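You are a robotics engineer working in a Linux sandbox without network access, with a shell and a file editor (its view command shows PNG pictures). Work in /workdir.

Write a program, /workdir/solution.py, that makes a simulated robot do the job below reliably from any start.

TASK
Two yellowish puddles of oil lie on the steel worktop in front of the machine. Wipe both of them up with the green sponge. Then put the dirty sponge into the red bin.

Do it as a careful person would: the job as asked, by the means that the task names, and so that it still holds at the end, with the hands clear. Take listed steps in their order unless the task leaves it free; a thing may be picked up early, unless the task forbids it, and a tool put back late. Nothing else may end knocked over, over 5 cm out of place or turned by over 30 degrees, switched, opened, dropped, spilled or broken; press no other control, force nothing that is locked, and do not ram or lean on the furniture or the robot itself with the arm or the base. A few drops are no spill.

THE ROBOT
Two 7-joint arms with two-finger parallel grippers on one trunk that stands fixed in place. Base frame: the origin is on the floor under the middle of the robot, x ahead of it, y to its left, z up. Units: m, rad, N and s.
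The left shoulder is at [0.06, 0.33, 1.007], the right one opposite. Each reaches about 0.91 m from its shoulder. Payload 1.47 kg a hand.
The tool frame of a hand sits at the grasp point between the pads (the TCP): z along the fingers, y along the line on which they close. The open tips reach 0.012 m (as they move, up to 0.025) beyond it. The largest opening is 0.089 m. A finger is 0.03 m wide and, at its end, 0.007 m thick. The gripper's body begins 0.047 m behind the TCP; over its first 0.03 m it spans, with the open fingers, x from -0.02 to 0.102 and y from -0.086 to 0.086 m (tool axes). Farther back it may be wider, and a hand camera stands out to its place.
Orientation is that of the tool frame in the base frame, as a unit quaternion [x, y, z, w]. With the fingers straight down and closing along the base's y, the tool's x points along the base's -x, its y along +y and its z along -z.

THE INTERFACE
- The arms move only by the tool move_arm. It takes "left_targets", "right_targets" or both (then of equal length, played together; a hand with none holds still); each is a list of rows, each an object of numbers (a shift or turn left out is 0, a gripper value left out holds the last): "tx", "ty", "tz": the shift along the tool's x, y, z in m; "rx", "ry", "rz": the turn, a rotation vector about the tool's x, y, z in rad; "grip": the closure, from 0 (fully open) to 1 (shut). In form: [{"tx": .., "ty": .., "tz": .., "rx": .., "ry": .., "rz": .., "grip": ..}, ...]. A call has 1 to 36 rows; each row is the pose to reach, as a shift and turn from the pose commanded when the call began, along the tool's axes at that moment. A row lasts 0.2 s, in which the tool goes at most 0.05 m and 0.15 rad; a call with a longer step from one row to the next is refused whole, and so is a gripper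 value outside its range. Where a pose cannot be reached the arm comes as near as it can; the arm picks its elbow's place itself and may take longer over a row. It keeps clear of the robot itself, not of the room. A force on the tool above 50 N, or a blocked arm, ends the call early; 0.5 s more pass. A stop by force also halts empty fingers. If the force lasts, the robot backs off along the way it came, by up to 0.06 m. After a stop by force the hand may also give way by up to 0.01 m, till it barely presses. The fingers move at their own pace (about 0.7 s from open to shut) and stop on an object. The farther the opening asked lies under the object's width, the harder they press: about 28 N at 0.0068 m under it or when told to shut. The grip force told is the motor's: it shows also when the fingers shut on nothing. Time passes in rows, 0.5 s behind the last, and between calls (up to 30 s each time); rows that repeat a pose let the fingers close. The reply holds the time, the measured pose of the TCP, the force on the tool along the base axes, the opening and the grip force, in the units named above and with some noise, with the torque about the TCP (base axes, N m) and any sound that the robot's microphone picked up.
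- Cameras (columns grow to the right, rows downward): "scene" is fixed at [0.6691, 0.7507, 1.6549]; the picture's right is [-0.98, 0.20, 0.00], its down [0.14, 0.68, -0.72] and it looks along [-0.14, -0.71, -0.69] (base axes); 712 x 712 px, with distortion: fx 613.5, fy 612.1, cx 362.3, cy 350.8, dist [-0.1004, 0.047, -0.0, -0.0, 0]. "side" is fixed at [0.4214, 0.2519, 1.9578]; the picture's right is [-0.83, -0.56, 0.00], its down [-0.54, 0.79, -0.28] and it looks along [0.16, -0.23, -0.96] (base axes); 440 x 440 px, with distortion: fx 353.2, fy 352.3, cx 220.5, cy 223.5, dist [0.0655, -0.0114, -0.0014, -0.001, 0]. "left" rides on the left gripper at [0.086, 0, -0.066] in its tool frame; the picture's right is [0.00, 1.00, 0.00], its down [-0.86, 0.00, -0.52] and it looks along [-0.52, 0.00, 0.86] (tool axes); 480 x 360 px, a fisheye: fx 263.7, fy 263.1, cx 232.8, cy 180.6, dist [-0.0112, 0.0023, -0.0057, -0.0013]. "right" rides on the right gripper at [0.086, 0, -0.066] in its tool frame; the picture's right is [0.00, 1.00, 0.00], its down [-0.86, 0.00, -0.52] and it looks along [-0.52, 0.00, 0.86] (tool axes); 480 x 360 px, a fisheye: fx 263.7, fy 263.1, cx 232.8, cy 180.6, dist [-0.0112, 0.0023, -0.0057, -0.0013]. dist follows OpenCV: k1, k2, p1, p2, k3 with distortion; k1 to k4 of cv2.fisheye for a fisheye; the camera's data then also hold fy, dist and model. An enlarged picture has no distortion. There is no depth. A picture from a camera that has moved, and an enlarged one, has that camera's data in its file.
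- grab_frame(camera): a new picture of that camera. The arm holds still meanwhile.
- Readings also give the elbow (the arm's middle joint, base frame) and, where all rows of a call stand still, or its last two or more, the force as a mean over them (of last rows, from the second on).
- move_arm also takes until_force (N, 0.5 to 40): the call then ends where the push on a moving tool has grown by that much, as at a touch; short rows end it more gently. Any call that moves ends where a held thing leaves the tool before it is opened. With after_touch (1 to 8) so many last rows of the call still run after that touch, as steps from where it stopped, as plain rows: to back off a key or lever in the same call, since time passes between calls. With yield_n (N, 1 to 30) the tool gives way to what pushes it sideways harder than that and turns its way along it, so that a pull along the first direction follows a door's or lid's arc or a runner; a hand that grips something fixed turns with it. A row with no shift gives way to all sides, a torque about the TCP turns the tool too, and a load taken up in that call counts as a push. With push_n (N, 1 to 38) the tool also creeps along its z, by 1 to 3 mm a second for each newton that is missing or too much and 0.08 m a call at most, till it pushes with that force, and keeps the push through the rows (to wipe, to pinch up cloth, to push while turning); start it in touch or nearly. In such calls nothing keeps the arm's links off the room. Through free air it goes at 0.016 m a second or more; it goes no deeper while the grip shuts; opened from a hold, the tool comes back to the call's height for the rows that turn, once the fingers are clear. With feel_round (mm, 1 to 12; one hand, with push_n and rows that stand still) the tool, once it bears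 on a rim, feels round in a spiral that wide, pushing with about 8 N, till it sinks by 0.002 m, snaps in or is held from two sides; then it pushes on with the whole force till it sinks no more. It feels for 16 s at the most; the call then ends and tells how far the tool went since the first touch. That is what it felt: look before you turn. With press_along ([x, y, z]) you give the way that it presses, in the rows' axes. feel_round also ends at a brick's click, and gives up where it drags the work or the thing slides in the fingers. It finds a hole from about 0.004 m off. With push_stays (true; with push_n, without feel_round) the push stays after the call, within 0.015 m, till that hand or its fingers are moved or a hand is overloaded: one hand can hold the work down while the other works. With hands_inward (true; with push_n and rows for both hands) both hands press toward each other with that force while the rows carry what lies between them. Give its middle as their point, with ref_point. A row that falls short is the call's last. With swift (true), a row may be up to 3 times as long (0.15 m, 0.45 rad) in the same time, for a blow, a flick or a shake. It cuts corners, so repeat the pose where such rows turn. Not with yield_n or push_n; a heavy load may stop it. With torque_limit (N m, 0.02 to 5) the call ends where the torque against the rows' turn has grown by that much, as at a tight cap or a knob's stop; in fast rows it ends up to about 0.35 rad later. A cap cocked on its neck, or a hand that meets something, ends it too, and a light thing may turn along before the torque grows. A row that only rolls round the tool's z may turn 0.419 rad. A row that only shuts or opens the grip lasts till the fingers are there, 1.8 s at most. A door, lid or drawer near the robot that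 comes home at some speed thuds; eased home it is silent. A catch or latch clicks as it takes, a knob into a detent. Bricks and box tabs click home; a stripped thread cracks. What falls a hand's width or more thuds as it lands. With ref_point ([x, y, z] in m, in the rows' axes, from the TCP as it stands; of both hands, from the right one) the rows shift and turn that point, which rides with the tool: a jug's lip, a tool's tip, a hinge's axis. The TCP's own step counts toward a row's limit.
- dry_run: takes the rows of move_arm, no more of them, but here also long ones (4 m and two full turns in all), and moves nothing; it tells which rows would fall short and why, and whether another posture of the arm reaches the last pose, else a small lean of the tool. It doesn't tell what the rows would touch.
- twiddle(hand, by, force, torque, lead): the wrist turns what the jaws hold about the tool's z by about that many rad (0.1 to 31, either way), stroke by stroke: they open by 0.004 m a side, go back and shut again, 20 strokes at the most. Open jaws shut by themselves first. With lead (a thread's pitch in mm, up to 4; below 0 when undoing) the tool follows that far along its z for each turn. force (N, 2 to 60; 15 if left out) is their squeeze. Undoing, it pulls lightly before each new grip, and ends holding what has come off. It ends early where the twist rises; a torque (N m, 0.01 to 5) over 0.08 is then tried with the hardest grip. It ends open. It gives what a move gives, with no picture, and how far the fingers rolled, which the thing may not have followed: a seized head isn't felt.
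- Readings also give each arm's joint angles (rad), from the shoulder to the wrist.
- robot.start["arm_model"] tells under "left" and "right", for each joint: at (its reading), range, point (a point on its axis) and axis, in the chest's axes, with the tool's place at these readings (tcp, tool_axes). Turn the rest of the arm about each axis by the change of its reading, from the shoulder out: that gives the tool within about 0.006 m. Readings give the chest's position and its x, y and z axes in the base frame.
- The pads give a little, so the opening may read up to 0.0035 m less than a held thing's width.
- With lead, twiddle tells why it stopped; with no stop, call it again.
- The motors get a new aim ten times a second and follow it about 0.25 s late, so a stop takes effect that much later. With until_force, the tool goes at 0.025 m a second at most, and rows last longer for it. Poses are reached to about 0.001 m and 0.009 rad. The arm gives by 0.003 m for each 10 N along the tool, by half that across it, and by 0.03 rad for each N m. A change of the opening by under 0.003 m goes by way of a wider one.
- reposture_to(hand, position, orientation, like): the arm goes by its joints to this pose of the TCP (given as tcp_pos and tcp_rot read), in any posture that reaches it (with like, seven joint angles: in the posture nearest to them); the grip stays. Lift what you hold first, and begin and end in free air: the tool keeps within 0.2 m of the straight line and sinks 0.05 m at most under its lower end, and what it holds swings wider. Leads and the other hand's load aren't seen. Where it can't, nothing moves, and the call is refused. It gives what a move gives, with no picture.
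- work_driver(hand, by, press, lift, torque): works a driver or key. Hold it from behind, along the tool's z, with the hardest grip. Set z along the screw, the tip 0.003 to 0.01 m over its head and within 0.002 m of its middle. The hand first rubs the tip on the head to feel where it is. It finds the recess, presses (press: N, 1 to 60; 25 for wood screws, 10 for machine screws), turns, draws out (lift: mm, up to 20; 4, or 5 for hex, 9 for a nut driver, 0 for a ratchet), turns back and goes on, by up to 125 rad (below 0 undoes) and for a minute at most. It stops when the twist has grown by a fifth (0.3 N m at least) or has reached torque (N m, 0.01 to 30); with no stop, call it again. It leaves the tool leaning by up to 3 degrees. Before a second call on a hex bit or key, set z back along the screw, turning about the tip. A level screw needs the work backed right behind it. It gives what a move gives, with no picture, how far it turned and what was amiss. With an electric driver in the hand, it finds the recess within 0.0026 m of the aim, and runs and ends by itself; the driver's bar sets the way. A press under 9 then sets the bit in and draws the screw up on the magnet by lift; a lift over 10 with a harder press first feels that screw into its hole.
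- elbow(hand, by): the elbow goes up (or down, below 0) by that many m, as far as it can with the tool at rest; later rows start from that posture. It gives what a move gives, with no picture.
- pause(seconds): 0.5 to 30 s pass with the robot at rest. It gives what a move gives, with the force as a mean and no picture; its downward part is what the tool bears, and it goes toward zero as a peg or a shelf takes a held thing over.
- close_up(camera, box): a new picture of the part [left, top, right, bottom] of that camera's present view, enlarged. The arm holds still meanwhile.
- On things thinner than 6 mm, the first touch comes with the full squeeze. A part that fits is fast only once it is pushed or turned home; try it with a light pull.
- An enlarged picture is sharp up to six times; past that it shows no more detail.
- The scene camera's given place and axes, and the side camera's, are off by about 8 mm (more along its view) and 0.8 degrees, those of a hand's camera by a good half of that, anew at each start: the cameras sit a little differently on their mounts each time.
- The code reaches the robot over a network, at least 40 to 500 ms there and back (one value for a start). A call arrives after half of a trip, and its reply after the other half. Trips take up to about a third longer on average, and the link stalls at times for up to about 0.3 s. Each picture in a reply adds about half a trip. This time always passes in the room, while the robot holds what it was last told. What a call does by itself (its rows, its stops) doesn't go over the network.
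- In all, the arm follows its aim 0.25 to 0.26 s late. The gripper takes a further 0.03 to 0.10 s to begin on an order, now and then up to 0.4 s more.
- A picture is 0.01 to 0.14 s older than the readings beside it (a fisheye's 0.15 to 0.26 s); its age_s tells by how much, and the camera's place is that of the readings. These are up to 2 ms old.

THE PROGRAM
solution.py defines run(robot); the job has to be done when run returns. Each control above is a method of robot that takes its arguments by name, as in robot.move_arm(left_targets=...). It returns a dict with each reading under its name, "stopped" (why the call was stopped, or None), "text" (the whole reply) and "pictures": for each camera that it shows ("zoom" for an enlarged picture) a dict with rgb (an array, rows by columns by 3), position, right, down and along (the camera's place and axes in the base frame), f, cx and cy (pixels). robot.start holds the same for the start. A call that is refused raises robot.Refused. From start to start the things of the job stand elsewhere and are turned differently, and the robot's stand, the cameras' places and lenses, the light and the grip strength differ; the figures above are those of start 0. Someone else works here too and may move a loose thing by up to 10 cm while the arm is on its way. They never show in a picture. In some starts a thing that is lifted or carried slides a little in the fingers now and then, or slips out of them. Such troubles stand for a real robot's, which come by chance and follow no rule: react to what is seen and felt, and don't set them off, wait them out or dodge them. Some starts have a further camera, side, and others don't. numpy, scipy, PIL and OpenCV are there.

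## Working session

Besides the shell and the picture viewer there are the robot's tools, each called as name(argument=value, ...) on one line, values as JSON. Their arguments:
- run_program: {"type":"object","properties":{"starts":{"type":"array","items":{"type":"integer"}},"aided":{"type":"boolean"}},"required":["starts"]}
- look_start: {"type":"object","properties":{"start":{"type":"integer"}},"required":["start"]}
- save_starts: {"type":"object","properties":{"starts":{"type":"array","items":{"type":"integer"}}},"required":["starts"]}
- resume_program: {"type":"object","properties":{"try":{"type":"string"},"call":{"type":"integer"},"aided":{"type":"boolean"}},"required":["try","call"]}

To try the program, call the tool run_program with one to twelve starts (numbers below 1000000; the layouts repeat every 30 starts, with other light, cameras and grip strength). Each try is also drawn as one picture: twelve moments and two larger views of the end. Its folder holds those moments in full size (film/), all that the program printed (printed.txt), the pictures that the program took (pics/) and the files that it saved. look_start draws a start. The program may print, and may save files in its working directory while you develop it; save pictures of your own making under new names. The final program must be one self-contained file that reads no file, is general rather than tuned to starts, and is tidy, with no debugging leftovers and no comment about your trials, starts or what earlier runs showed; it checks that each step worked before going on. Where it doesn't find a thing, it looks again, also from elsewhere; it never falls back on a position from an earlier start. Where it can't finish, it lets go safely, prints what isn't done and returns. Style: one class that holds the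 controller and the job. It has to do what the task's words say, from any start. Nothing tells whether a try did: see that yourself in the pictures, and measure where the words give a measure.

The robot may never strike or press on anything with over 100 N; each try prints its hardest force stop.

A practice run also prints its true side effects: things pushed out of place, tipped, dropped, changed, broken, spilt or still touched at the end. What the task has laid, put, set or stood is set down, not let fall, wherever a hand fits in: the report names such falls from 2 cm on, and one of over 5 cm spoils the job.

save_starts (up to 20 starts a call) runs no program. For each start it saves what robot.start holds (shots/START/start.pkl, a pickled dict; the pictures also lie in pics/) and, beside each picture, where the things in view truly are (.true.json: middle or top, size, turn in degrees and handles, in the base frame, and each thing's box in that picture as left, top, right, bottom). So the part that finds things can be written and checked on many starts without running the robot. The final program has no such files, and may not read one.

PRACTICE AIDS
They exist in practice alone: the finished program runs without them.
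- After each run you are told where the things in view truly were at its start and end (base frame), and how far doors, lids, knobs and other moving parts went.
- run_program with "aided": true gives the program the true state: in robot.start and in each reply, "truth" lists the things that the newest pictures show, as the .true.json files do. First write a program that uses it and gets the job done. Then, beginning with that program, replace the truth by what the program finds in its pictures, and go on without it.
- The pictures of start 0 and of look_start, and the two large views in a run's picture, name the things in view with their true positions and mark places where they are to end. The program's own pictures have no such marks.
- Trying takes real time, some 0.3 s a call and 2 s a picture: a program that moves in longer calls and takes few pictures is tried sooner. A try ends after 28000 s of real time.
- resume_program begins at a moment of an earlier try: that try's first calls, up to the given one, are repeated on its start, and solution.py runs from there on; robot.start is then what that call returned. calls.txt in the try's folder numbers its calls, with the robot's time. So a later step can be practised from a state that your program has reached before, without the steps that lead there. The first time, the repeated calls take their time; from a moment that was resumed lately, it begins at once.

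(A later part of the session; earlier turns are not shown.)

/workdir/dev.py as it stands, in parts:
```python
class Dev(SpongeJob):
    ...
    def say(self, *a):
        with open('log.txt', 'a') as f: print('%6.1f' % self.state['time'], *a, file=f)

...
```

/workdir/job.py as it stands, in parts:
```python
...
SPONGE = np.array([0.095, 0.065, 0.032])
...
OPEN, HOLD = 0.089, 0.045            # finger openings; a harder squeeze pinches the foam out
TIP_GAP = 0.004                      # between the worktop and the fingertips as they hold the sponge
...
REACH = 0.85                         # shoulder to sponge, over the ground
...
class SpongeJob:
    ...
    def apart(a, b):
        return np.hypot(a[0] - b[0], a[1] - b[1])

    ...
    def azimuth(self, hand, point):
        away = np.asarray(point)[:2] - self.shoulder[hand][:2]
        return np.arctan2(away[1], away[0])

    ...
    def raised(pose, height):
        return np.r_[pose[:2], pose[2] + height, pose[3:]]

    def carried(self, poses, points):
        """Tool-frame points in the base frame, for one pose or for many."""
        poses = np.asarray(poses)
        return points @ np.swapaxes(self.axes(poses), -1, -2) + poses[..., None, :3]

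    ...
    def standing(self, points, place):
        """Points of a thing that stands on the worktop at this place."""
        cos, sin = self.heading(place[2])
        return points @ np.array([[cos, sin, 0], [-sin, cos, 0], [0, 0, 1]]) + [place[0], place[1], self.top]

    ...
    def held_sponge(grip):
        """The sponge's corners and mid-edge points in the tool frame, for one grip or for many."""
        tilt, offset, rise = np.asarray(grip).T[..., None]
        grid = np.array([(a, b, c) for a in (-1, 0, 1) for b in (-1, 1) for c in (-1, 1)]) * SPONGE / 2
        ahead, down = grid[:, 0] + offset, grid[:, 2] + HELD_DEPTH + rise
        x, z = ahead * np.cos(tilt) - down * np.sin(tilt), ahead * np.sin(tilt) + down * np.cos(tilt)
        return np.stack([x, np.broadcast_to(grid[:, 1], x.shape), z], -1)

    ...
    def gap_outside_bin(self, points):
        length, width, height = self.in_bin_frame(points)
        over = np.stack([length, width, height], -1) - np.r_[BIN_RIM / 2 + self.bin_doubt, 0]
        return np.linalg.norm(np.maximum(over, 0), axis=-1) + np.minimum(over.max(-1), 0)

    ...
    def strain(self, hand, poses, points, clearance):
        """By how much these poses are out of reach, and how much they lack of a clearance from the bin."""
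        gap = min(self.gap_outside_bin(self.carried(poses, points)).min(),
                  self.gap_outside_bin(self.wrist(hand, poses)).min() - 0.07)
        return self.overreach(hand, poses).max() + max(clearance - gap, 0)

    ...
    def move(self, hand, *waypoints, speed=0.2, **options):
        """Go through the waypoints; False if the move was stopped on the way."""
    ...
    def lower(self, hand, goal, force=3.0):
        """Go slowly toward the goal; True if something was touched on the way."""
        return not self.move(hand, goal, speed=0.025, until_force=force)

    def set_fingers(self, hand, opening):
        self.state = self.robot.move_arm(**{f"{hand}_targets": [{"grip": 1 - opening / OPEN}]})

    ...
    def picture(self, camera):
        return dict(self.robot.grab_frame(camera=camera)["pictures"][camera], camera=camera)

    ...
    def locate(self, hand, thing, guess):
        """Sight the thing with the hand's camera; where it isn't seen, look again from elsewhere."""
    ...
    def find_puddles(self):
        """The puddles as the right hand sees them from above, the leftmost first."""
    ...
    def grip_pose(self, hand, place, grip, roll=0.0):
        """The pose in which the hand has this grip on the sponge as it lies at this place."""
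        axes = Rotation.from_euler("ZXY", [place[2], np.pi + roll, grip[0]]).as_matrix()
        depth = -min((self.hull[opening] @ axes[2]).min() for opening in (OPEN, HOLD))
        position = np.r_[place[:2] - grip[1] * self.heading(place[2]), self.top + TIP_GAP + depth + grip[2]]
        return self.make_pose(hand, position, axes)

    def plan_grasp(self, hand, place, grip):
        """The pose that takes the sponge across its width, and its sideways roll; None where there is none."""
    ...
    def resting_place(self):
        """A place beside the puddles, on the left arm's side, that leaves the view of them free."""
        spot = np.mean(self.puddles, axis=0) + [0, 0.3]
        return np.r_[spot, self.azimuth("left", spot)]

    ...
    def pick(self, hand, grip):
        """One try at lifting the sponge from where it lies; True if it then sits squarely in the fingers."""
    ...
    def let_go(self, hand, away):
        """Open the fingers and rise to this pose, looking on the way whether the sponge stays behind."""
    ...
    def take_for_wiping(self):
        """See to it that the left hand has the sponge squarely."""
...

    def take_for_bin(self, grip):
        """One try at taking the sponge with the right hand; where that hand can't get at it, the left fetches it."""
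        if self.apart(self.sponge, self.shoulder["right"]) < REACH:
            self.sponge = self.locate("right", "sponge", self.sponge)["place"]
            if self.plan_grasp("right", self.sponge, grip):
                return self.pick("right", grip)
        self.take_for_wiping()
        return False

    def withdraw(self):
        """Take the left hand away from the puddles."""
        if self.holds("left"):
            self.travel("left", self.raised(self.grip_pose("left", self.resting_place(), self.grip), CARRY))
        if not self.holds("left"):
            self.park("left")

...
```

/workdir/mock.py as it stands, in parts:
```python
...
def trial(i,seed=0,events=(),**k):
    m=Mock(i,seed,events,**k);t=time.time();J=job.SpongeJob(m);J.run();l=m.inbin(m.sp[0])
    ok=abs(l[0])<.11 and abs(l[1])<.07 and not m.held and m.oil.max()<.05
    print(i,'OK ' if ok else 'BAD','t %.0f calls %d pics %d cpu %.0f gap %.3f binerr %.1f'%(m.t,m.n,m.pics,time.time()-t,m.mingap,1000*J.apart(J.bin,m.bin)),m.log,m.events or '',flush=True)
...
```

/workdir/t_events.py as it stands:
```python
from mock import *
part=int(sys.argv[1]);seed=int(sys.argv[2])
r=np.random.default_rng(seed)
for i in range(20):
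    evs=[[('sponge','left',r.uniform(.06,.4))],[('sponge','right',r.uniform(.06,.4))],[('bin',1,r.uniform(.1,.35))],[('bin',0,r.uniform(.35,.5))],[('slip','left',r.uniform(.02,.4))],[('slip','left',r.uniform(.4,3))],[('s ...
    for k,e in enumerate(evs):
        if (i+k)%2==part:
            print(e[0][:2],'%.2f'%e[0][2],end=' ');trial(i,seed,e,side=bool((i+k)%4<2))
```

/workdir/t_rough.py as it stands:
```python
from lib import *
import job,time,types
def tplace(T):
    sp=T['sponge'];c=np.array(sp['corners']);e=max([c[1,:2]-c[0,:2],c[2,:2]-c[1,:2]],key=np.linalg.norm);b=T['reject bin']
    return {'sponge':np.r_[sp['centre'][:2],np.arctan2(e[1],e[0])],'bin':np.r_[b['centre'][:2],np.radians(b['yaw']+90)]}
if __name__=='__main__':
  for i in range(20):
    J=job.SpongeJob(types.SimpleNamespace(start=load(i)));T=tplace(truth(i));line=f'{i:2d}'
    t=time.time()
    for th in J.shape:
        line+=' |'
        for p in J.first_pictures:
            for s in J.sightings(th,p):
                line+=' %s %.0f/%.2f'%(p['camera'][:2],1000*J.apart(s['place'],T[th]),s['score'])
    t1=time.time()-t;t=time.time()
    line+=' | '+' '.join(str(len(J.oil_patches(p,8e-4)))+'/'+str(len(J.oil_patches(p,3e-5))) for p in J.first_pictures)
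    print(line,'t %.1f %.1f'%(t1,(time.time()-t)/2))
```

View /workdir/m1.png

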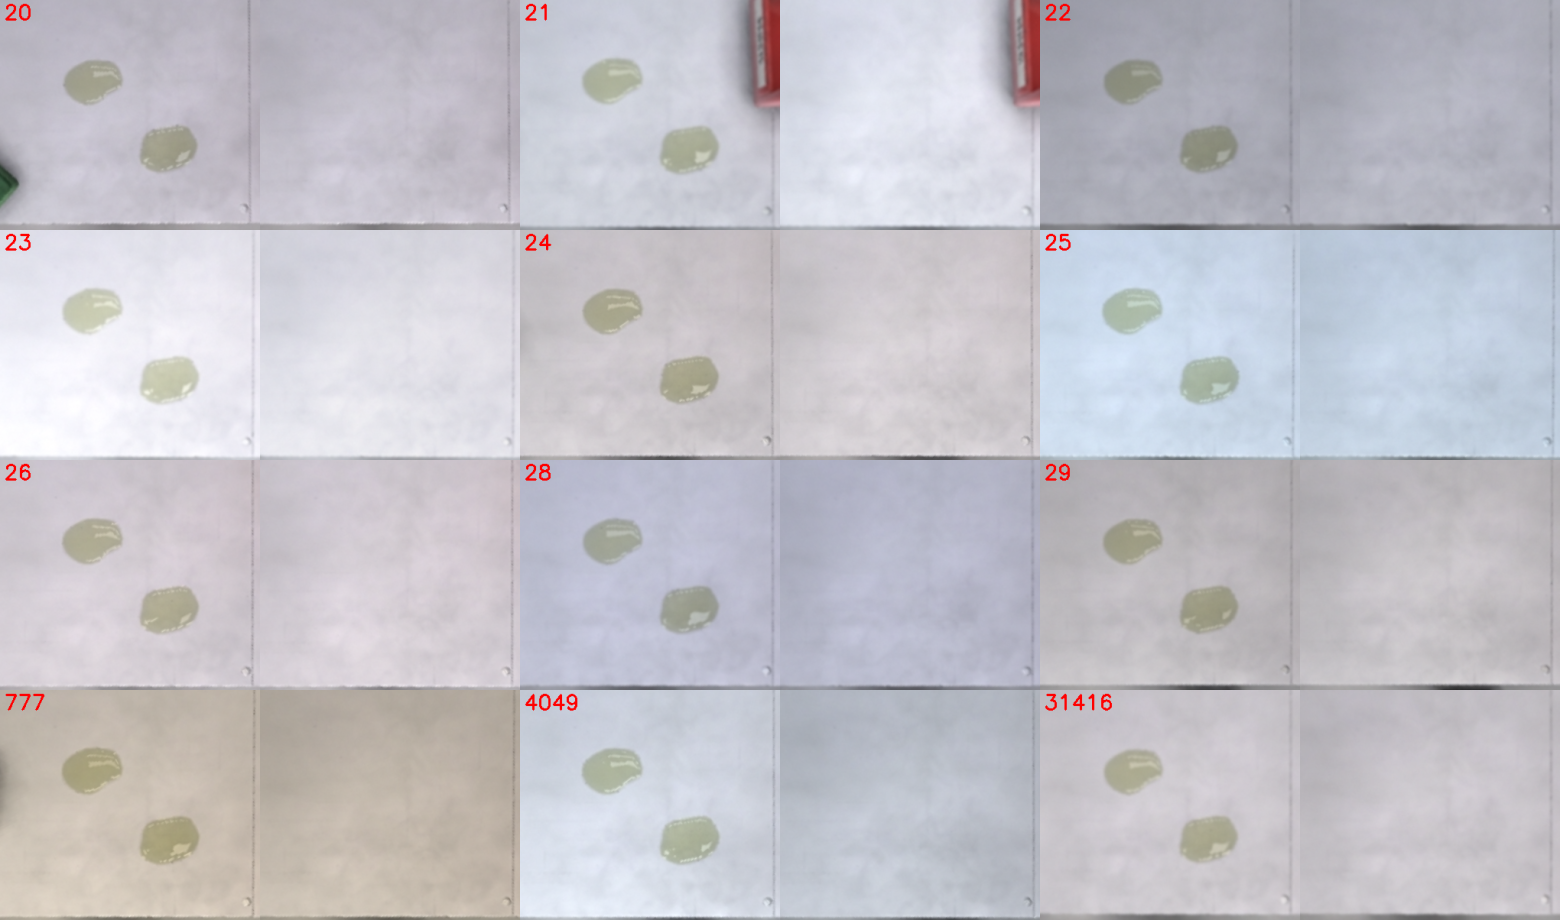

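View /workdir/m2.png

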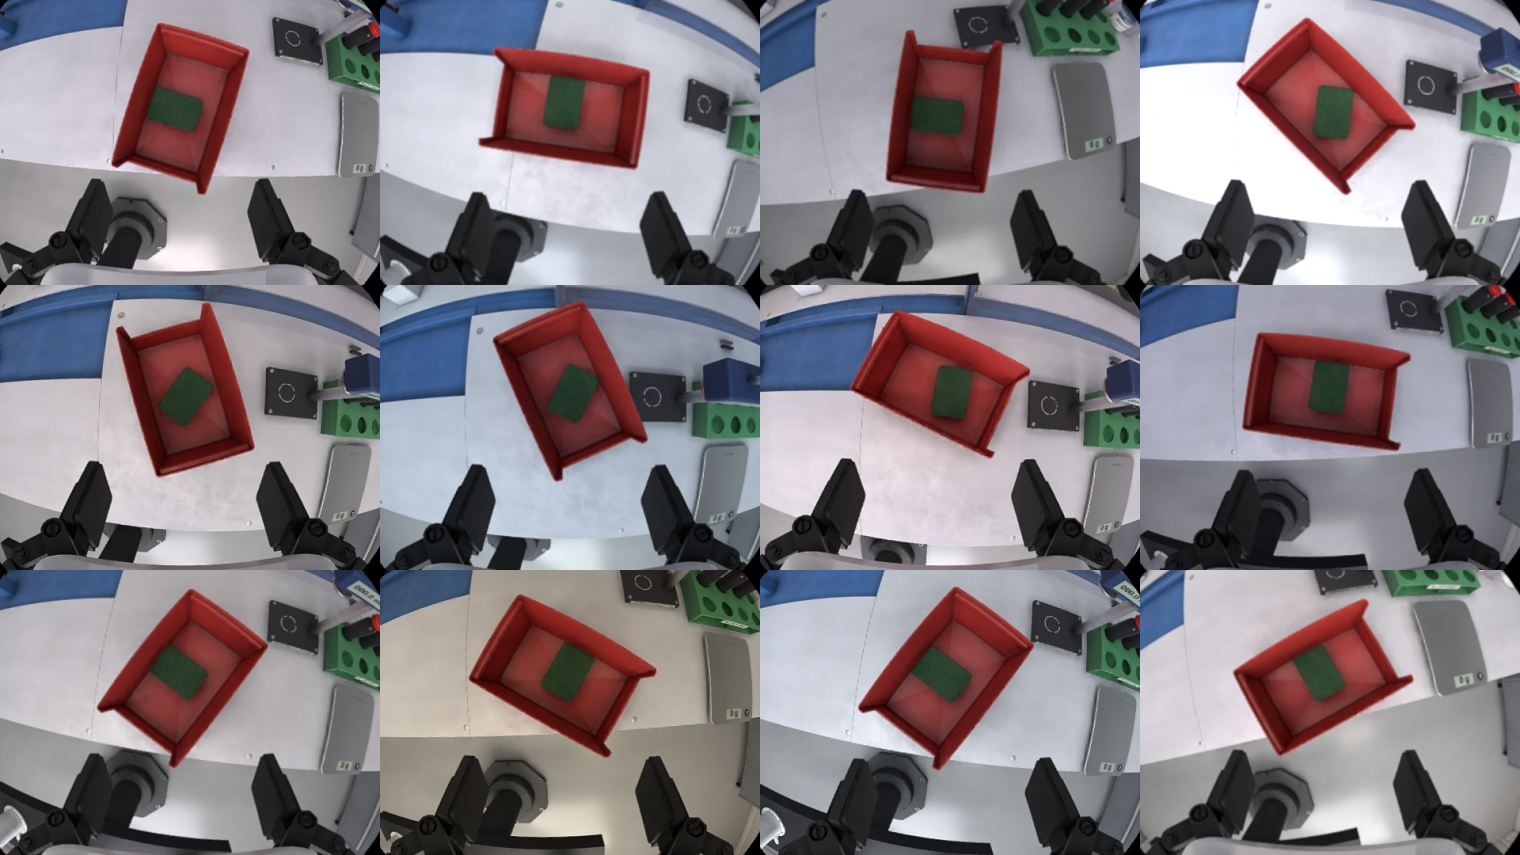

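```bash
cd /workdir && export OMP_NUM_THREADS=1 OPENBLAS_NUM_THREADS=1 && sed 's/for i in range(20):/for i in [1,2,18]+list(range(20,30)):/' t_events.py > t_events2.py && (python3 t_events2.py 0 5 > /tmp/ev0.txt 2>&1 & python3 t_events2.py 1 5 > /tmp/ev1.txt 2>&1; wait; python3 -c "
from mock import *
for i in range(0,30,2): trial(i,3,side=False)" > /tmp/ns0.txt 2>&1 & python3 -c "
from mock import *
for i in range(1,30,2): trial(i,3,side=False)" > /tmp/ns1.txt 2>&1; wait); grep -c OK /tmp/ev?.txt /tmp/ns?.txt; grep -h -B2 -E "BAD|Error" /tmp/ev?.txt /tmp/ns?.txt | cut -c1-260
```

```text
/tmp/ev0.txt:44
/tmp/ev1.txt:44
/tmp/ns0.txt:15
/tmp/ns1.txt:15
('slip', 'right') 0.40 Stopped: the sponge could not be picked up
Not done: put the sponge into the bin
22 BAD t 171 calls 58 pics 37 cpu 9 gap 0.038 binerr 0.1 ['grip left y -0.4 mm, 0 deg', 'grip right y 0.0 mm, 0 deg', 'slip drop 0.142 '] 
--
('slip', 'right') 0.29 Stopped: the sponge could not be picked up
Not done: put the sponge into the bin
28 BAD t 165 calls 58 pics 31 cpu 8 gap 0.037 binerr 0.1 ['grip left y -0.5 mm, 0 deg', 'grip right y -0.2 mm, 0 deg', 'slip drop 0.143 '] 
--
('slip', 'right') 0.32 Stopped: the sponge could not be picked up
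Not done: put the sponge into the bin
29 BAD t 166 calls 58 pics 31 cpu 8 gap 0.027 binerr 0.1 ['grip left y 1.7 mm, 0 deg', 'grip right y 0.4 mm, 0 deg', 'slip drop 0.143 '] 
```

```bash
cd /workdir && cp job.py job_v5.py && python3 - <<'E'
s=open('job.py').read()
old=s[s.index('    def take_for_bin(self, grip):'):s.index('    def withdraw(self):')]
new='''    def draw_clear(self, toward):
        """Draw the sponge away from the bin's wall, with the right hand's fingertips on its back."""
        grip = (0.0, 0.0, SPONGE[2] - TIP_GAP)
        yaws = self.azimuth("right", self.sponge) + np.radians(sorted(range(-120, 121, 15), key=abs))
        poses = [self.grip_pose("right", np.r_[self.sponge[:2], yaw], grip) for yaw in yaws]
        strains = [self.strain("right", [self.raised(pose, -0.012)], self.hull[HOLD], 0.02) for pose in poses]
        if min(strains) > 0.015:
            raise RuntimeError("the sponge lies where no hand can get at it")
        pose = poses[np.argmin(strains)]
        pull = 0.08 * (toward - self.sponge)[:2] / self.apart(toward, self.sponge)
        self.set_fingers("right", HOLD)
        if self.travel("right", self.raised(pose, 0.1)) and self.move("right", self.raised(pose, 0.01), speed=0.08):
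            self.lower("right", self.raised(pose, -0.012), force=4.0)
            self.move("right", self.pose("right") + np.r_[pull, 0, 0, 0, 0], speed=0.05)
        self.grip = grip
        self.let_go("right", self.raised(self.pose("right"), 0.1))

    def take_for_bin(self, grip):
        """One try at taking the sponge with the right hand; where that hand can't get at it, it is brought nearer."""
        if self.apart(self.sponge, self.shoulder["right"]) < REACH:
            self.sponge = self.locate("right", "sponge", self.sponge)["place"]
            if self.plan_grasp("right", self.sponge, grip):
                return self.pick("right", grip)
            if self.gap_outside_bin(self.standing(self.shape["sponge"], self.sponge)).min() < 0.06:
                self.draw_clear(self.resting_place())
                return False
        self.take_for_wiping()
        return False

'''
s=s.replace(old,new)
open('job.py','w').write(s)
E
cat > stress3.py <<'E'


class Drop(Dev):
    dropped = False

    def travel(self, hand, goal):
        if hand == self.holder == 'right' and not self.dropped:
            self.dropped = True
            r = np.random.default_rng(int(abs(self.first_pictures[0]['position'][0]) * 1e6))
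            want = r.uniform(0.04, 0.06)
            here = self.pose(hand)
            way = np.linspace(self.raised(here, goal[2] - here[2]), goal, 200)
            mids = self.carried(way, self.held_sponge(self.grip)).mean(1); mids[:, 2] = self.top
            k = np.argmax(self.gap_outside_bin(mids) < want)
            self.move(hand, way[0], way[k])
            self.say('INJECT DROP at gap %.3f' % want)
            self.set_fingers(hand, OPEN); self.set_fingers(hand, HOLD)
        return super().travel(hand, goal)

    def draw_clear(self, toward):
        self.say('DRAW', self.sponge.round(3), 'true', self.true.get('sponge').round(3))
        super().draw_clear(toward)
        self.picture('right'); self.say('DRAWN', self.sponge.round(3), 'true', self.true.get('sponge').round(3))

    def wipe_up_oil(self):
        self.find_puddles(); self.take_for_wiping(); self.todo.remove("wipe up the oil")

    def zoom(self): pass
    def oil_left(self): pass


def run(robot):
    Drop(robot).run()
E
cat job.py dev.py stress3.py > solution.py; python3 -m py_compile solution.py
```

```text
(no output)
```

run_program(starts=[22,28,29,21,26,20,13,17], aided=true)

```text
start 22: the program ran to its end; ended at 130 s after 74 calls; force stops 0; side effects: sponge was dropped, not set down; sponge was let fall 12 cm into its place; picture: runs/017_start22/film.png
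truly, at the start (base frame, m): sponge middle [0.735, 0.291, 0.836]; reject bin middle [0.672, -0.445, 0.882], turned 72.0 degrees
truly, at the end (base frame, m): sponge middle [0.597, -0.277, 0.852]; reject bin middle [0.672, -0.445, 0.882], turned 72.0 degrees; red cap middle [0.611, 0.579, 0.83], turned -90.0 degrees
truly, parts that move: gauge plunger slides from 0 (shut) to 45 (open) mm: -0 at the start, -0 to -0 on the way, -0 at the end; outfeed guard slides from 0 (shut) to 380 (open) mm: 0 at the start, 0 to 0 on the way, 0 at the end; reset button slides from 0 (shut) to 4 (open) mm: -0 at the start, -0 to -0 on the way, -0 at the end; emergency stop button slides from 0 (shut) to 8 (open) mm: 0 at the start, 0 to 0 on the way, 0 at the end; cycle button slides from 0 (shut) to 4 (open) mm: -0 at the start, -0 to -0 on the way, -0 at the end; fill button slides from 0 (shut) to 4 (open) mm: -0 at the start, -0 to -0 on the way, -0 at the end; dose dial turns from 0 (shut) to 90 (open) degrees: 0 at the start, 0 to 0 on the way, 0 at the end; head up button slides from 0 (shut) to 4 (open) mm: -0 at the start, -0 to -0 on the way, -0 at the end
Stopped: the sponge is not to be seen
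Not done: put the sponge into the bin

start 28: the program ran to its end; ended at 160 s after 105 calls; force stops 0; side effects: sponge was laid on the spill, not wiped over it; picture: runs/017_start28/film.png
truly, at the start (base frame, m): sponge middle [0.683, 0.26, 0.836]; reject bin middle [0.657, -0.359, 0.882], turned -11.0 degrees; red cap middle [0.611, 0.579, 0.83], turned -90.0 degrees; red cap middle [0.611, 0.625, 0.83], turned -90.0 degrees; red cap middle [0.611, 0.671, 0.83], turned -90.0 degrees; cap tray middle [0.635, 0.625, 0.829], turned -90.0 degrees; red cap middle [0.658, 0.605, 0.83], turned -90.0 degrees; red cap middle [0.658, 0.651, 0.83], turned -90.0 degrees
truly, at the end (base frame, m): sponge middle [0.672, -0.359, 0.84]; reject bin middle [0.657, -0.359, 0.882], turned -11.0 degrees; red cap middle [0.611, 0.579, 0.83], turned -90.0 degrees
truly, parts that move: gauge plunger slides from 0 (shut) to 45 (open) mm: -0 at the start, -0 to -0 on the way, -0 at the end; outfeed guard slides from 0 (shut) to 380 (open) mm: 0 at the start, 0 to 0 on the way, 0 at the end; reset button slides from 0 (shut) to 4 (open) mm: -0 at the start, -0 to -0 on the way, -0 at the end; cycle button slides from 0 (shut) to 4 (open) mm: -0 at the start, -0 to -0 on the way, -0 at the end; emergency stop button slides from 0 (shut) to 8 (open) mm: 0 at the start, 0 to 0 on the way, 0 at the end; fill button slides from 0 (shut) to 4 (open) mm: -0 at the start, -0 to -0 on the way, -0 at the end
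Done: the oil is wiped up and the sponge is in the bin.

start 29: the program ran to its end; ended at 120 s after 74 calls; force stops 0; side effects: sponge was dropped, not set down; sponge was laid on the spill, not wiped over it; sponge was let fall 12 cm into its place; picture: runs/017_start29/film.png
truly, at the start (base frame, m): sponge middle [0.59, 0.419, 0.836]; reject bin middle [0.634, -0.242, 0.882], turned -119.0 degrees
truly, at the end (base frame, m): sponge middle [0.571, -0.051, 0.852]; reject bin middle [0.634, -0.242, 0.882], turned -119.0 degrees; gauge plunger middle [0.8, -0.45, 1.096], slid to -0.0 (shut 0.0, open 0.045)
truly, parts that move: gauge plunger slides from 0 (shut) to 45 (open) mm: -0 at the start, -0 to -0 on the way, -0 at the end; outfeed guard slides from 0 (shut) to 380 (open) mm: 0 at the start, 0 to 0 on the way, 0 at the end; reset button slides from 0 (shut) to 4 (open) mm: -0 at the start, -0 to -0 on the way, -0 at the end; cycle button slides from 0 (shut) to 4 (open) mm: -0 at the start, -0 to -0 on the way, -0 at the end; emergency stop button slides from 0 (shut) to 8 (open) mm: 0 at the start, 0 to 0 on the way, 0 at the end; fill button slides from 0 (shut) to 4 (open) mm: -0 at the start, -0 to -0 on the way, -0 at the end; dose dial turns from 0 (shut) to 90 (open) degrees: 0 at the start, 0 to 0 on the way, 0 at the end; head up button slides from 0 (shut) to 4 (open) mm: -0 at the start, -0 to -0 on the way, -0 at the end
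Stopped: the sponge is not to be seen
Not done: put the sponge into the bin

start 21: the program ran to its end; ended at 159 s after 103 calls; force stops 0; side effects: none; picture: runs/017_start21/film.png
truly, at the start (base frame, m): sponge middle [0.639, 0.298, 0.836]; reject bin middle [0.762, -0.195, 0.882], turned -178.0 degrees
truly, at the end (base frame, m): sponge middle [0.778, -0.196, 0.84]; reject bin middle [0.762, -0.195, 0.883], turned -178.0 degrees
truly, parts that move: gauge plunger slides from 0 (shut) to 45 (open) mm: -0 at the start, -0 to -0 on the way, -0 at the end; outfeed guard slides from 0 (shut) to 380 (open) mm: 0 at the start, 0 to 0 on the way, 0 at the end; reset button slides from 0 (shut) to 4 (open) mm: -0 at the start, -0 to -0 on the way, -0 at the end; cycle button slides from 0 (shut) to 4 (open) mm: -0 at the start, -0 to -0 on the way, -0 at the end; emergency stop button slides from 0 (shut) to 8 (open) mm: 0 at the start, 0 to 0 on the way, 0 at the end
Done: the oil is wiped up and the sponge is in the bin.

start 26: the program ran to its end; ended at 159 s after 103 calls; force stops 0; side effects: sponge was laid on the spill, not wiped over it; sponge was let fall 3 cm into its place; picture: runs/017_start26/film.png
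truly, at the start (base frame, m): sponge middle [0.837, 0.444, 0.836]; reject bin middle [0.909, -0.272, 0.882], turned -22.0 degrees
truly, at the end (base frame, m): sponge middle [0.895, -0.291, 0.84]; reject bin middle [0.909, -0.272, 0.882], turned -22.0 degrees
truly, parts that move: gauge plunger slides from 0 (shut) to 45 (open) mm: -0 at the start, -0 to -0 on the way, -0 at the end; outfeed guard slides from 0 (shut) to 380 (open) mm: 0 at the start, 0 to 0 on the way, 0 at the end; reset button slides from 0 (shut) to 4 (open) mm: -0 at the start, -0 to -0 on the way, -0 at the end; cycle button slides from 0 (shut) to 4 (open) mm: -0 at the start, -0 to -0 on the way, -0 at the end; emergency stop button slides from 0 (shut) to 8 (open) mm: 0 at the start, 0 to 0 on the way, 0 at the end; fill button slides from 0 (shut) to 4 (open) mm: -0 at the start, -0 to -0 on the way, -0 at the end; dose dial turns from 0 (shut) to 90 (open) degrees: 0 at the start, 0 to 0 on the way, 0 at the end; head up button slides from 0 (shut) to 4 (open) mm: -0 at the start, -0 to -0 on the way, -0 at the end
Done: the oil is wiped up and the sponge is in the bin.

start 20: the program ran to its end; ended at 140 s after 91 calls; force stops 0; side effects: sponge was laid on the spill, not wiped over it; picture: runs/017_start20/film.png
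truly, at the start (base frame, m): sponge middle [0.642, 0.202, 0.836]; reject bin middle [0.709, -0.302, 0.882], turned -105.0 degrees
truly, at the end (base frame, m): sponge middle [0.657, -0.135, 0.852]; reject bin middle [0.731, -0.381, 0.882], turned -106.0 degrees
truly, parts that move: gauge plunger slides from 0 (shut) to 45 (open) mm: -0 at the start, -0 to -0 on the way, -0 at the end; reset button slides from 0 (shut) to 4 (open) mm: -0 at the start, -0 to -0 on the way, -0 at the end; outfeed guard slides from 0 (shut) to 380 (open) mm: 0 at the start, 0 to 0 on the way, 0 at the end
Stopped: the sponge is not to be seen
Not done: put the sponge into the bin

start 13: the program ran to its end; ended at 171 s after 103 calls; force stops 0; side effects: sponge was laid on the spill, not wiped over it; picture: runs/017_start13/film.png
truly, at the start (base frame, m): sponge middle [0.578, 0.36, 0.836]; reject bin middle [0.71, -0.178, 0.882], turned 61.0 degrees
truly, at the end (base frame, m): sponge middle [0.721, -0.17, 0.84]; reject bin middle [0.71, -0.178, 0.882], turned 61.0 degrees; gauge plunger middle [0.8, -0.45, 1.096], slid to -0.0 (shut 0.0, open 0.045)
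truly, parts that move: gauge plunger slides from 0 (shut) to 45 (open) mm: -0 at the start, -0 to -0 on the way, -0 at the end; outfeed guard slides from 0 (shut) to 380 (open) mm: 0 at the start, 0 to 0 on the way, 0 at the end; reset button slides from 0 (shut) to 4 (open) mm: -0 at the start, -0 to -0 on the way, -0 at the end; cycle button slides from 0 (shut) to 4 (open) mm: -0 at the start, -0 to -0 on the way, -0 at the end; emergency stop button slides from 0 (shut) to 8 (open) mm: 0 at the start, 0 to 0 on the way, 0 at the end
Done: the oil is wiped up and the sponge is in the bin.

start 17: the program ran to its end; ended at 173 s after 105 calls; force stops 0; side effects: sponge was laid on the spill, not wiped over it; picture: runs/017_start17/film.png
truly, at the start (base frame, m): sponge middle [0.559, 0.314, 0.836]; reject bin middle [0.563, -0.268, 0.882], turned 18.0 degrees
truly, at the end (base frame, m): sponge middle [0.576, -0.262, 0.84]; reject bin middle [0.563, -0.268, 0.882], turned 18.0 degrees; gauge plunger middle [0.8, -0.45, 1.096], slid to -0.0 (shut 0.0, open 0.045)
truly, parts that move: gauge plunger slides from 0 (shut) to 45 (open) mm: -0 at the start, -0 to -0 on the way, -0 at the end; reset button slides from 0 (shut) to 4 (open) mm: -0 at the start, -0 to -0 on the way, -0 at the end
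Done: the oil is wiped up and the sponge is in the bin.
```

```bash
cd /workdir && cut -c1-200 runs/017_start20/log.txt | sed -n '1,200p' | grep -vE "^ +[0-9.]+ oil" | tail -75; for s in 28 21 26 13 17; do echo == $s; grep -A14 -E "DRAW " runs/017_start$s/log.txt | cut -c1-190; done
```

```text
  34.5  move l [0.557, 0.229, 1.132, -0.198, 0.464, -0.093] off [1.0, 1.0, 0.0] 0.0 F [0.7, 0.4, 0.8] w 0.0886 0.0  
  34.5 spot sponge 9 ([0.64, 0.202, 0.838], np.float64(0.85), 'ERR -2.4 -0.3 mm -0.6 deg')
  37.7  move l [0.605, 0.263, 1.135, -1.462, 0.13, -0.401] off [-0.0, 1.0, 0.0] 0.01 F [-0.2, -1.1, 0.0] w 0.0886 0.0  
  37.7 spot sponge 10 ([0.64, 0.205, 0.837], np.float64(0.84), 'ERR -2.1 2.8 mm -0.7 deg')
  42.9  move l [0.584, 0.161, 1.136, 1.024, 0.286, 0.309] off [1.0, -0.0, 1.0] 0.0 F [-0.1, 0.1, 0.0] w 0.0886 0.1  
  42.9 spot sponge 11 ([0.641, 0.199, 0.843], np.float64(0.84), 'ERR -1.2 -2.8 mm -0.3 deg')
  42.9 SURVEY sponge [0.642 0.202 0.835] ERR -0.4 0.2 mm -0.8 deg mount [-0.6 -1.9 -2.3  0.6 -2.   4.2]
  45.2  move l [0.618, 0.178, 0.934, 0.835, 0.261, 0.285] off [-1.0, 1.0, -1.0] 0.0 F [0.4, 0.1, -0.2] w 0.0886 0.1  
  45.2 spot sponge 12 ([0.642, 0.201, 0.837], np.float64(0.95), 'ERR -0.0 -0.6 mm -0.7 deg')
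  46.7  move l [0.643, 0.2, 0.886, 0.835, 0.255, 0.289] off [1.0, -1.0, 0.0] 0.0 F [0.3, -0.5, -0.2] w 0.0886 0.1  
  49.8  move l [0.642, 0.201, 0.837, 0.835, 0.256, 0.281] off [-0.0, -0.0, 14.0] 0.0 F [0.2, -0.9, 0.2] w 0.0886 0.8 ['until_force'] stopped in row 12 (left hand): the force on the tool changed by as 
  51.0  move l [0.643, 0.202, 0.851, 0.835, 0.258, 0.282] off [1.0, 1.0, 0.0] 0.0 F [0.1, -0.2, 0.7] w 0.0886 0.0  
  52.2  fingers left 0.045 0.0471 7.3 [-0.2, 0.2, 3.3] 
  53.6  move l [0.641, 0.202, 0.883, 0.835, 0.259, 0.289] off [-1.0, 0.0, -3.0] 0.0 F [0.9, 0.0, -0.6] w 0.0467 6.5  
  53.6 overlap 0.80 pic 13 [-0.  0.  2.]
  53.6 PICK left True top 0.8201
  53.6 PLAN [ 0.329 -0.014  0.   ] [ 0.719 -0.276  0.858  1.31   0.085  0.318] drop 0.000
  59.5  move l [0.68, -0.052, 0.886, 0.002, 0.382, 0.002] off [-1.0, -1.0, 0.0] 0.0 F [-0.3, -0.6, 0.9] w 0.0467 6.0  
  61.8  move l [0.68, -0.051, 0.856, -0.006, 0.382, -0.001] off [-0.0, -0.0, 9.0] 0.01 F [-0.7, -0.8, 0.8] w 0.0467 6.9 ['until_force'] stopped in row 8 (left hand): the force on the tool changed by a
  63.4  fingers left 0.089 0.0888 0.1 [-0.3, -0.4, -0.9] 
  64.6  move l [0.681, -0.052, 0.882, -0.006, 0.382, -0.003] off [1.0, -1.0, 1.0] 0.0 F [0.5, -0.1, 0.2] w 0.0888 0.1  
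  64.6 ABOVE 0.015 ratio 0.82 pic 14
  66.0  move l [0.68, -0.05, 0.905, -0.006, 0.382, -0.001] off [-0.0, 1.0, -1.0] 0.0 F [-0.6, -0.2, -0.5] w 0.0888 0.1  
  66.0 ABOVE 0.030 ratio 0.68 pic 15
  70.2  move l [0.37, 0.395, 1.151, -0.0, 0.0, 0.0] off [0.0, -1.0, 1.0] 0.0 F [0.0, 0.1, -0.2] w 0.0888 0.0  
  70.2 bin moved False ERR 0.9 -0.9 mm 0.0 deg
  73.5  move r [0.604, -0.085, 1.132, 0.416, 0.427, 0.193] off [-1.0, -0.0, 0.0] 0.01 F [0.7, 0.4, 0.0] w 0.0886 0.0  
  73.5 spot sponge 18 ([0.681, -0.051, 3.129], np.float64(0.81), 'ERR 0.0 -0.8 mm -0.1 deg')
  76.0  move r [0.668, -0.052, 0.933, -0.004, 0.332, -0.011] off [1.0, -1.0, -3.0] 0.01 F [-0.6, -0.2, -0.9] w 0.0886 0.2  
  76.0 spot sponge 19 ([0.682, -0.051, 3.132], np.float64(0.86), 'ERR 1.5 -1.4 mm 0.1 deg')
  77.4  move r [0.698, -0.051, 0.888, -0.016, 0.334, -0.001] off [1.0, 1.0, 3.0] 0.01 F [-1.0, -0.5, 0.3] w 0.0886 0.1  
  80.7  move r [0.696, -0.051, 0.836, -0.008, 0.327, -0.001] off [-0.0, 1.0, 14.0] 0.0 F [-0.6, 0.7, 1.2] w 0.0886 0.2 ['until_force'] stopped in row 13 (right hand): the force on the tool changed by 
  81.9  move r [0.697, -0.052, 0.851, -0.008, 0.33, 0.001] off [0.0, -0.0, 0.0] 0.0 F [-0.4, -0.9, -0.3] w 0.0886 0.0  
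  83.1  fingers right 0.045 0.0478 7.6 [0.0, 0.3, 3.4] 
  84.5  move r [0.696, -0.052, 0.884, -0.006, 0.323, -0.011] off [-0.0, -0.0, -2.0] 0.01 F [0.3, 0.3, 0.3] w 0.0473 5.7  
  84.5 overlap 0.69 pic 20 [-2.  0.  2.]
  84.5 PICK right True top 0.8202
  87.1  move r [0.702, -0.158, 0.993, 0.547, 0.224, 0.136] off [-1.0, -0.0, -0.0] 0.01 F [0.0, -0.5, -0.7] w 0.0473 6.3  
  87.1 INJECT DROP at gap 0.052
  88.3  fingers right 0.089 0.0884 0.0 [0.2, -0.7, -0.2] 
  89.5  fingers right 0.045 0.0451 0.1 [-0.3, 0.0, 0.6] 
  92.0  move r [0.712, -0.303, 0.993, 1.305, 0.084, 0.317] off [0.0, -0.0, -0.0] 0.0 F [-0.5, 0.1, -0.1] w 0.0451 0.1  
  92.0 ABOVE 0.058 ratio 0.00 pic 21
  93.4  fingers right 0.089 0.0885 0.0 [-0.2, 0.0, 0.3] 
  96.4  move r [0.627, -0.307, 1.134, 0.041, 0.468, 0.022] off [-0.0, -0.0, 1.0] 0.0 F [0.5, -0.8, 0.5] w 0.0885 0.1  
  96.4 IN BIN False
  96.4 PLAN [ 0.329 -0.014  0.   ] [ 0.719 -0.276  0.858  1.31   0.085  0.318] drop 0.000
  96.4 bin moved True ERR -21.1 78.1 mm 1.0 deg
 107.9  move r [0.372, -0.398, 1.149, -0.004, -0.0, -0.002] off [2.0, -2.0, -1.0] 0.0 F [-0.9, 0.0, -0.9] w 0.0885 0.0  
 110.5  move r [0.627, -0.304, 1.132, 0.047, 0.472, 0.023] off [-1.0, 3.0, -0.0] 0.01 F [-0.2, 0.0, 0.0] w 0.0885 0.1  
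 110.5 spot bin 27 ([0.731, -0.381, -0.284], np.float64(0.95), 'ERR -0.1 -0.4 mm -0.2 deg')
 111.9  move r [0.648, -0.376, 1.133, -0.076, 0.469, -0.034] off [-1.0, -1.0, 1.0] 0.0 F [0.4, -1.1, 0.1] w 0.0885 0.0  
 111.9 spot bin 28 ([0.731, -0.382, 2.854], np.float64(0.94), 'ERR -0.3 -0.7 mm -0.5 deg')
 115.1  move r [0.688, -0.325, 1.135, -1.317, 0.184, -0.382] off [-0.0, 2.0, -0.0] 0.0 F [0.4, 0.7, 0.2] w 0.0885 0.2  
 115.1 spot bin 29 ([0.731, -0.381, 2.856], np.float64(0.95), 'ERR 0.2 0.1 mm -0.4 deg')
 120.3  move r [0.68, -0.431, 1.136, 1.163, 0.243, 0.345] off [-0.0, -1.0, 0.0] 0.0 F [-0.1, 0.2, -0.4] w 0.0885 0.0  
 120.3 spot bin 30 ([0.732, -0.382, 2.853], np.float64(0.95), 'ERR 0.8 -1.3 mm -0.5 deg')
 120.3 SURVEY bin [ 0.732 -0.382  2.854] ERR 1.2 -0.6 mm -0.5 deg mount [ 3.7 -0.9 -7.3 -1.1  3.8  1.3]
 120.3 bin moved False ERR 1.2 -0.6 mm -0.5 deg
 123.9  move r [0.65, -0.375, 1.132, -0.078, 0.474, -0.035] off [1.0, 0.0, -0.0] 0.0 F [-0.4, -0.1, -0.8] w 0.0885 0.1  
 123.9 IN BIN False
 123.9 PLAN [ 0.329 -0.015  0.   ] [ 0.733 -0.353  0.858  1.283  0.093  0.316] drop 0.000
 123.9 bin moved False ERR 1.2 -0.6 mm -0.5 deg
 128.0  move r [0.625, -0.318, 1.132, 0.014, 0.468, 0.005] off [-1.0, 1.0, 0.0] 0.01 F [-0.1, 0.3, 0.4] w 0.0885 0.1  
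 128.0 spot sponge 36 None
 128.0 spot sponge 37 ([0.647, -0.122, 3.353], np.float64(0.52), 'ERR -10.2 13.0 mm -0.9 deg')
 130.4  move r [0.569, -0.15, 1.133, 0.341, 0.446, 0.159] off [-0.0, -0.0, 0.0] 0.0 F [0.6, 0.0, -1.1] w 0.0885 0.0  
 130.4 spot sponge 39 None
 132.2  move r [0.579, -0.303, 1.132, 0.056, 0.468, 0.027] off [2.0, -1.0, -0.0] 0.0 F [1.4, -0.7, -0.4] w 0.0885 0.0  
 132.2 spot sponge 40 None
 134.6  move r [0.586, -0.04, 1.134, 0.505, 0.415, 0.226] off [-2.0, 0.0, 1.0] 0.0 F [-0.2, -0.2, 1.0] w 0.0885 0.1  
 134.6 spot sponge 41 None
 137.8  move r [0.58, -0.444, 1.13, -0.214, 0.456, -0.102] off [1.0, -0.0, -2.0] 0.0 F [-0.5, -0.1, -1.5] w 0.0885 0.1  
 137.8 spot sponge 42 None
 140.0  move r [0.37, -0.394, 1.151, 0.004, 0.002, 0.002] off [-0.0, 1.0, 1.0] 0.0 F [0.6, -0.8, -0.6] w 0.0885 0.2  
== 28
 102.7 DRAW [ 0.662 -0.182 -0.079] true [ 0.663 -0.181  3.052  0.836]
 104.1  fingers right 0.045 0.0453 0.1 [0.1, -0.5, -0.1] 
 108.0  move r [0.662, -0.183, 0.975, 2.074, -0.002, 0.001] off [-0.0, -0.0, -0.0] 0.0 F [0.2, -0.5, -0.5] w 0.0453 0.1  
 110.0  move r [0.661, -0.182, 0.884, 2.071, -0.002, 0.001] off [-1.0, 0.0, -1.0] 0.0 F [0.0, -0.9, 1.1] w 0.0453 0.0  
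 111.6  move r [0.663, -0.182, 0.874, 2.071, -0.002, 0.001] off [1.0, 0.0, 11.0] 0.0 F [0.0, -0.9, 2.1] w 0.0453 0.4 ['until_force'] stopped in row 5 (right hand): the force on the tool chan
 114.0  move r [0.664, -0.104, 0.874, 2.071, -0.003, -0.001] off [-1.0, -1.0, -0.0] 0.0 F [-0.4, -1.2, 2.5] w 0.0453 0.0  
 115.3  fingers right 0.089 0.0889 0.1 [0.2, 0.2, 0.8] 
 116.5  move r [0.664, -0.103, 0.9, 2.071, -0.003, -0.001] off [0.0, 1.0, 1.0] 0.0 F [1.0, -0.2, 1.4] w 0.0889 0.0  
 116.5 ABOVE 0.015 ratio 0.78 pic 29
 118.7  move r [0.663, -0.104, 0.974, 2.071, -0.003, -0.001] off [-1.0, -1.0, 0.0] 0.0 F [-0.6, -0.2, 0.5] w 0.0889 0.2  
 118.7 ABOVE 0.060 ratio 0.52 pic 30
 118.7 DRAWN [ 0.663 -0.104  2.071] true [ 0.664 -0.103  3.041  0.836]
 123.6  move r [0.575, -0.356, 1.132, -0.051, 0.472, -0.02] off [-0.0, 0.0, -1.0] 0.0 F [-0.6, -0.2, 0.9] w 0.0889 0.1  
 123.6 IN BIN False
 123.6 PLAN [ 0.329 -0.014  0.   ] [ 0.685 -0.363  0.858 -0.188  0.323 -0.062] drop 0.000
== 21
 105.8 DRAW [ 0.686 -0.037  0.016] true [ 0.686 -0.039 -3.13   0.836]
 107.2  fingers right 0.045 0.0457 0.0 [-0.1, 0.4, 0.0] 
 110.6  move r [0.684, -0.038, 0.974, 1.485, 0.004, -0.002] off [-2.0, -1.0, -1.0] 0.0 F [0.9, -0.1, 1.0] w 0.0457 0.1  
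 112.6  move r [0.686, -0.036, 0.886, 1.485, -0.006, 0.0] off [1.0, 1.0, 1.0] 0.01 F [-0.1, 0.4, 0.7] w 0.0457 0.1  
 114.3  move r [0.687, -0.037, 0.874, 1.485, -0.004, 0.002] off [1.0, 1.0, 11.0] 0.0 F [0.2, 0.0, 2.5] w 0.0457 0.4 ['until_force'] stopped in row 5 (right hand): the force on the tool chang
 116.1  move r [0.684, 0.018, 0.874, 1.485, -0.003, 0.0] off [-1.0, -26.0, -0.0] 0.0 F [1.2, -1.2, 2.3] w 0.0457 0.4  
 117.3  fingers right 0.089 0.0886 0.0 [-1.0, 0.0, -0.3] 
 118.5  move r [0.682, 0.017, 0.885, 1.485, 0.003, -0.0] off [-2.0, -1.0, -14.0] 0.01 F [0.4, 0.1, -0.2] w 0.0886 0.1  
 118.5 ABOVE 0.015 ratio 0.78 pic 27
 119.5  move r [0.682, 0.016, 0.893, 1.485, 0.004, 0.001] off [-3.0, -1.0, -82.0] 0.01 F [-0.2, 0.5, -0.1] w 0.0886 0.0  
 119.5 ABOVE 0.060 ratio 0.48 pic 28
 119.5 DRAWN [0.684 0.018 1.485] true [ 0.685  0.014 -3.13   0.836]
 123.2  move r [0.682, -0.211, 1.131, 0.192, 0.463, 0.093] off [0.0, -0.0, -1.0] 0.0 F [0.3, -0.4, -0.2] w 0.0886 0.1  
 123.2 IN BIN False
 123.2 PLAN [ 0.329 -0.014  0.   ] [ 0.791 -0.195  0.858  0.038  0.329  0.012] drop 0.000
== 26
== 13
 110.3 DRAW [ 0.634 -0.015  3.49 ] true [ 0.634 -0.016 -2.778  0.836]
 111.9  fingers right 0.045 0.0451 0.0 [-0.2, 0.4, -1.0] 
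 116.4  move r [0.632, -0.013, 0.976, 2.592, 0.001, 0.002] off [-2.0, 1.0, 1.0] 0.0 F [0.5, 0.8, -0.2] w 0.0451 0.1  
 118.6  move r [0.635, -0.014, 0.886, 2.599, -0.001, -0.002] off [1.0, 1.0, 1.0] 0.0 F [0.4, -0.1, -0.4] w 0.0451 0.1  
 120.3  move r [0.635, -0.014, 0.874, 2.599, 0.004, -0.001] off [1.0, 0.0, 11.0] 0.0 F [1.2, -0.6, 2.5] w 0.0457 0.4 ['until_force'] stopped in row 5 (right hand): the force on the tool chan
 122.7  move r [0.633, 0.064, 0.874, 2.599, 0.006, -0.002] off [-0.0, -1.0, 0.0] 0.0 F [-0.2, -1.6, 3.4] w 0.0457 0.8  
 124.0  fingers right 0.089 0.0889 0.1 [-0.1, 1.1, -0.6] 
 125.2  move r [0.633, 0.066, 0.901, 2.599, 0.005, 0.005] off [-0.0, 1.0, 2.0] 0.01 F [0.7, 0.2, 0.3] w 0.0889 0.0  
 125.2 ABOVE 0.015 ratio 0.79 pic 27
 127.4  move r [0.632, 0.064, 0.96, 2.597, 0.006, -0.002] off [-2.0, -1.0, -14.0] 0.0 F [0.1, -0.2, -0.4] w 0.0889 0.0  
 127.4 ABOVE 0.060 ratio 0.53 pic 28
 127.4 DRAWN [0.634 0.064 2.599] true [ 0.633  0.061 -2.778  0.836]
 132.7  move r [0.628, -0.195, 1.133, 0.233, 0.457, 0.106] off [-2.0, 1.0, 1.0] 0.0 F [-0.2, 0.0, 0.5] w 0.0889 0.0  
 132.7 IN BIN False
 132.7 PLAN [ 0.329 -0.014  0.   ] [ 0.728 -0.155  0.858  1.046  0.165  0.285] drop 0.000
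== 17
 112.4 DRAW [ 0.587 -0.092  0.123] true [ 0.586 -0.092 -3.03   0.836]
 114.3  fingers right 0.045 0.0455 0.1 [-0.1, -1.0, 0.1] 
 116.6  move r [0.587, -0.092, 0.976, 0.947, 0.004, 0.0] off [-0.0, 1.0, 0.0] 0.0 F [0.4, 0.2, -0.1] w 0.0455 0.0  
 118.8  move r [0.586, -0.092, 0.886, 0.947, 0.001, -0.002] off [-1.0, -0.0, 0.0] 0.0 F [-0.7, -0.4, 0.3] w 0.0455 0.1  
 120.5  move r [0.588, -0.092, 0.874, 0.947, 0.001, -0.002] off [1.0, 0.0, 11.0] 0.0 F [-0.5, -0.4, 2.4] w 0.0455 0.0 ['until_force'] stopped in row 5 (right hand): the force on the tool cha
 123.1  move r [0.594, -0.013, 0.874, 0.947, 0.001, -0.002] off [-1.0, -1.0, -0.0] 0.0 F [0.2, -1.6, 2.1] w 0.0455 0.4  
 124.4  fingers right 0.089 0.0886 0.0 [-0.7, 0.1, 0.6] 
 125.8  move r [0.594, -0.012, 0.9, 0.947, 0.001, -0.002] off [0.0, 1.0, 1.0] 0.0 F [0.3, 0.6, 0.5] w 0.0886 0.1  
 125.8 ABOVE 0.015 ratio 0.78 pic 29
 128.3  move r [0.594, -0.014, 0.974, 0.947, 0.001, -0.002] off [1.0, -1.0, -0.0] 0.0 F [0.4, 0.0, -0.8] w 0.0886 0.1  
 128.3 ABOVE 0.060 ratio 0.53 pic 30
 128.3 DRAWN [ 0.594 -0.013  0.947] true [ 0.592 -0.014 -3.03   0.836]
 131.9  move r [0.482, -0.279, 1.133, 0.123, 0.463, 0.059] off [0.0, -1.0, 0.0] 0.0 F [0.2, -0.2, -0.4] w 0.0886 0.1  
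 131.9 IN BIN False
 131.9 PLAN [ 0.329 -0.014  0.   ] [ 0.59  -0.258  0.858  0.316  0.313  0.102] drop 0.000
```

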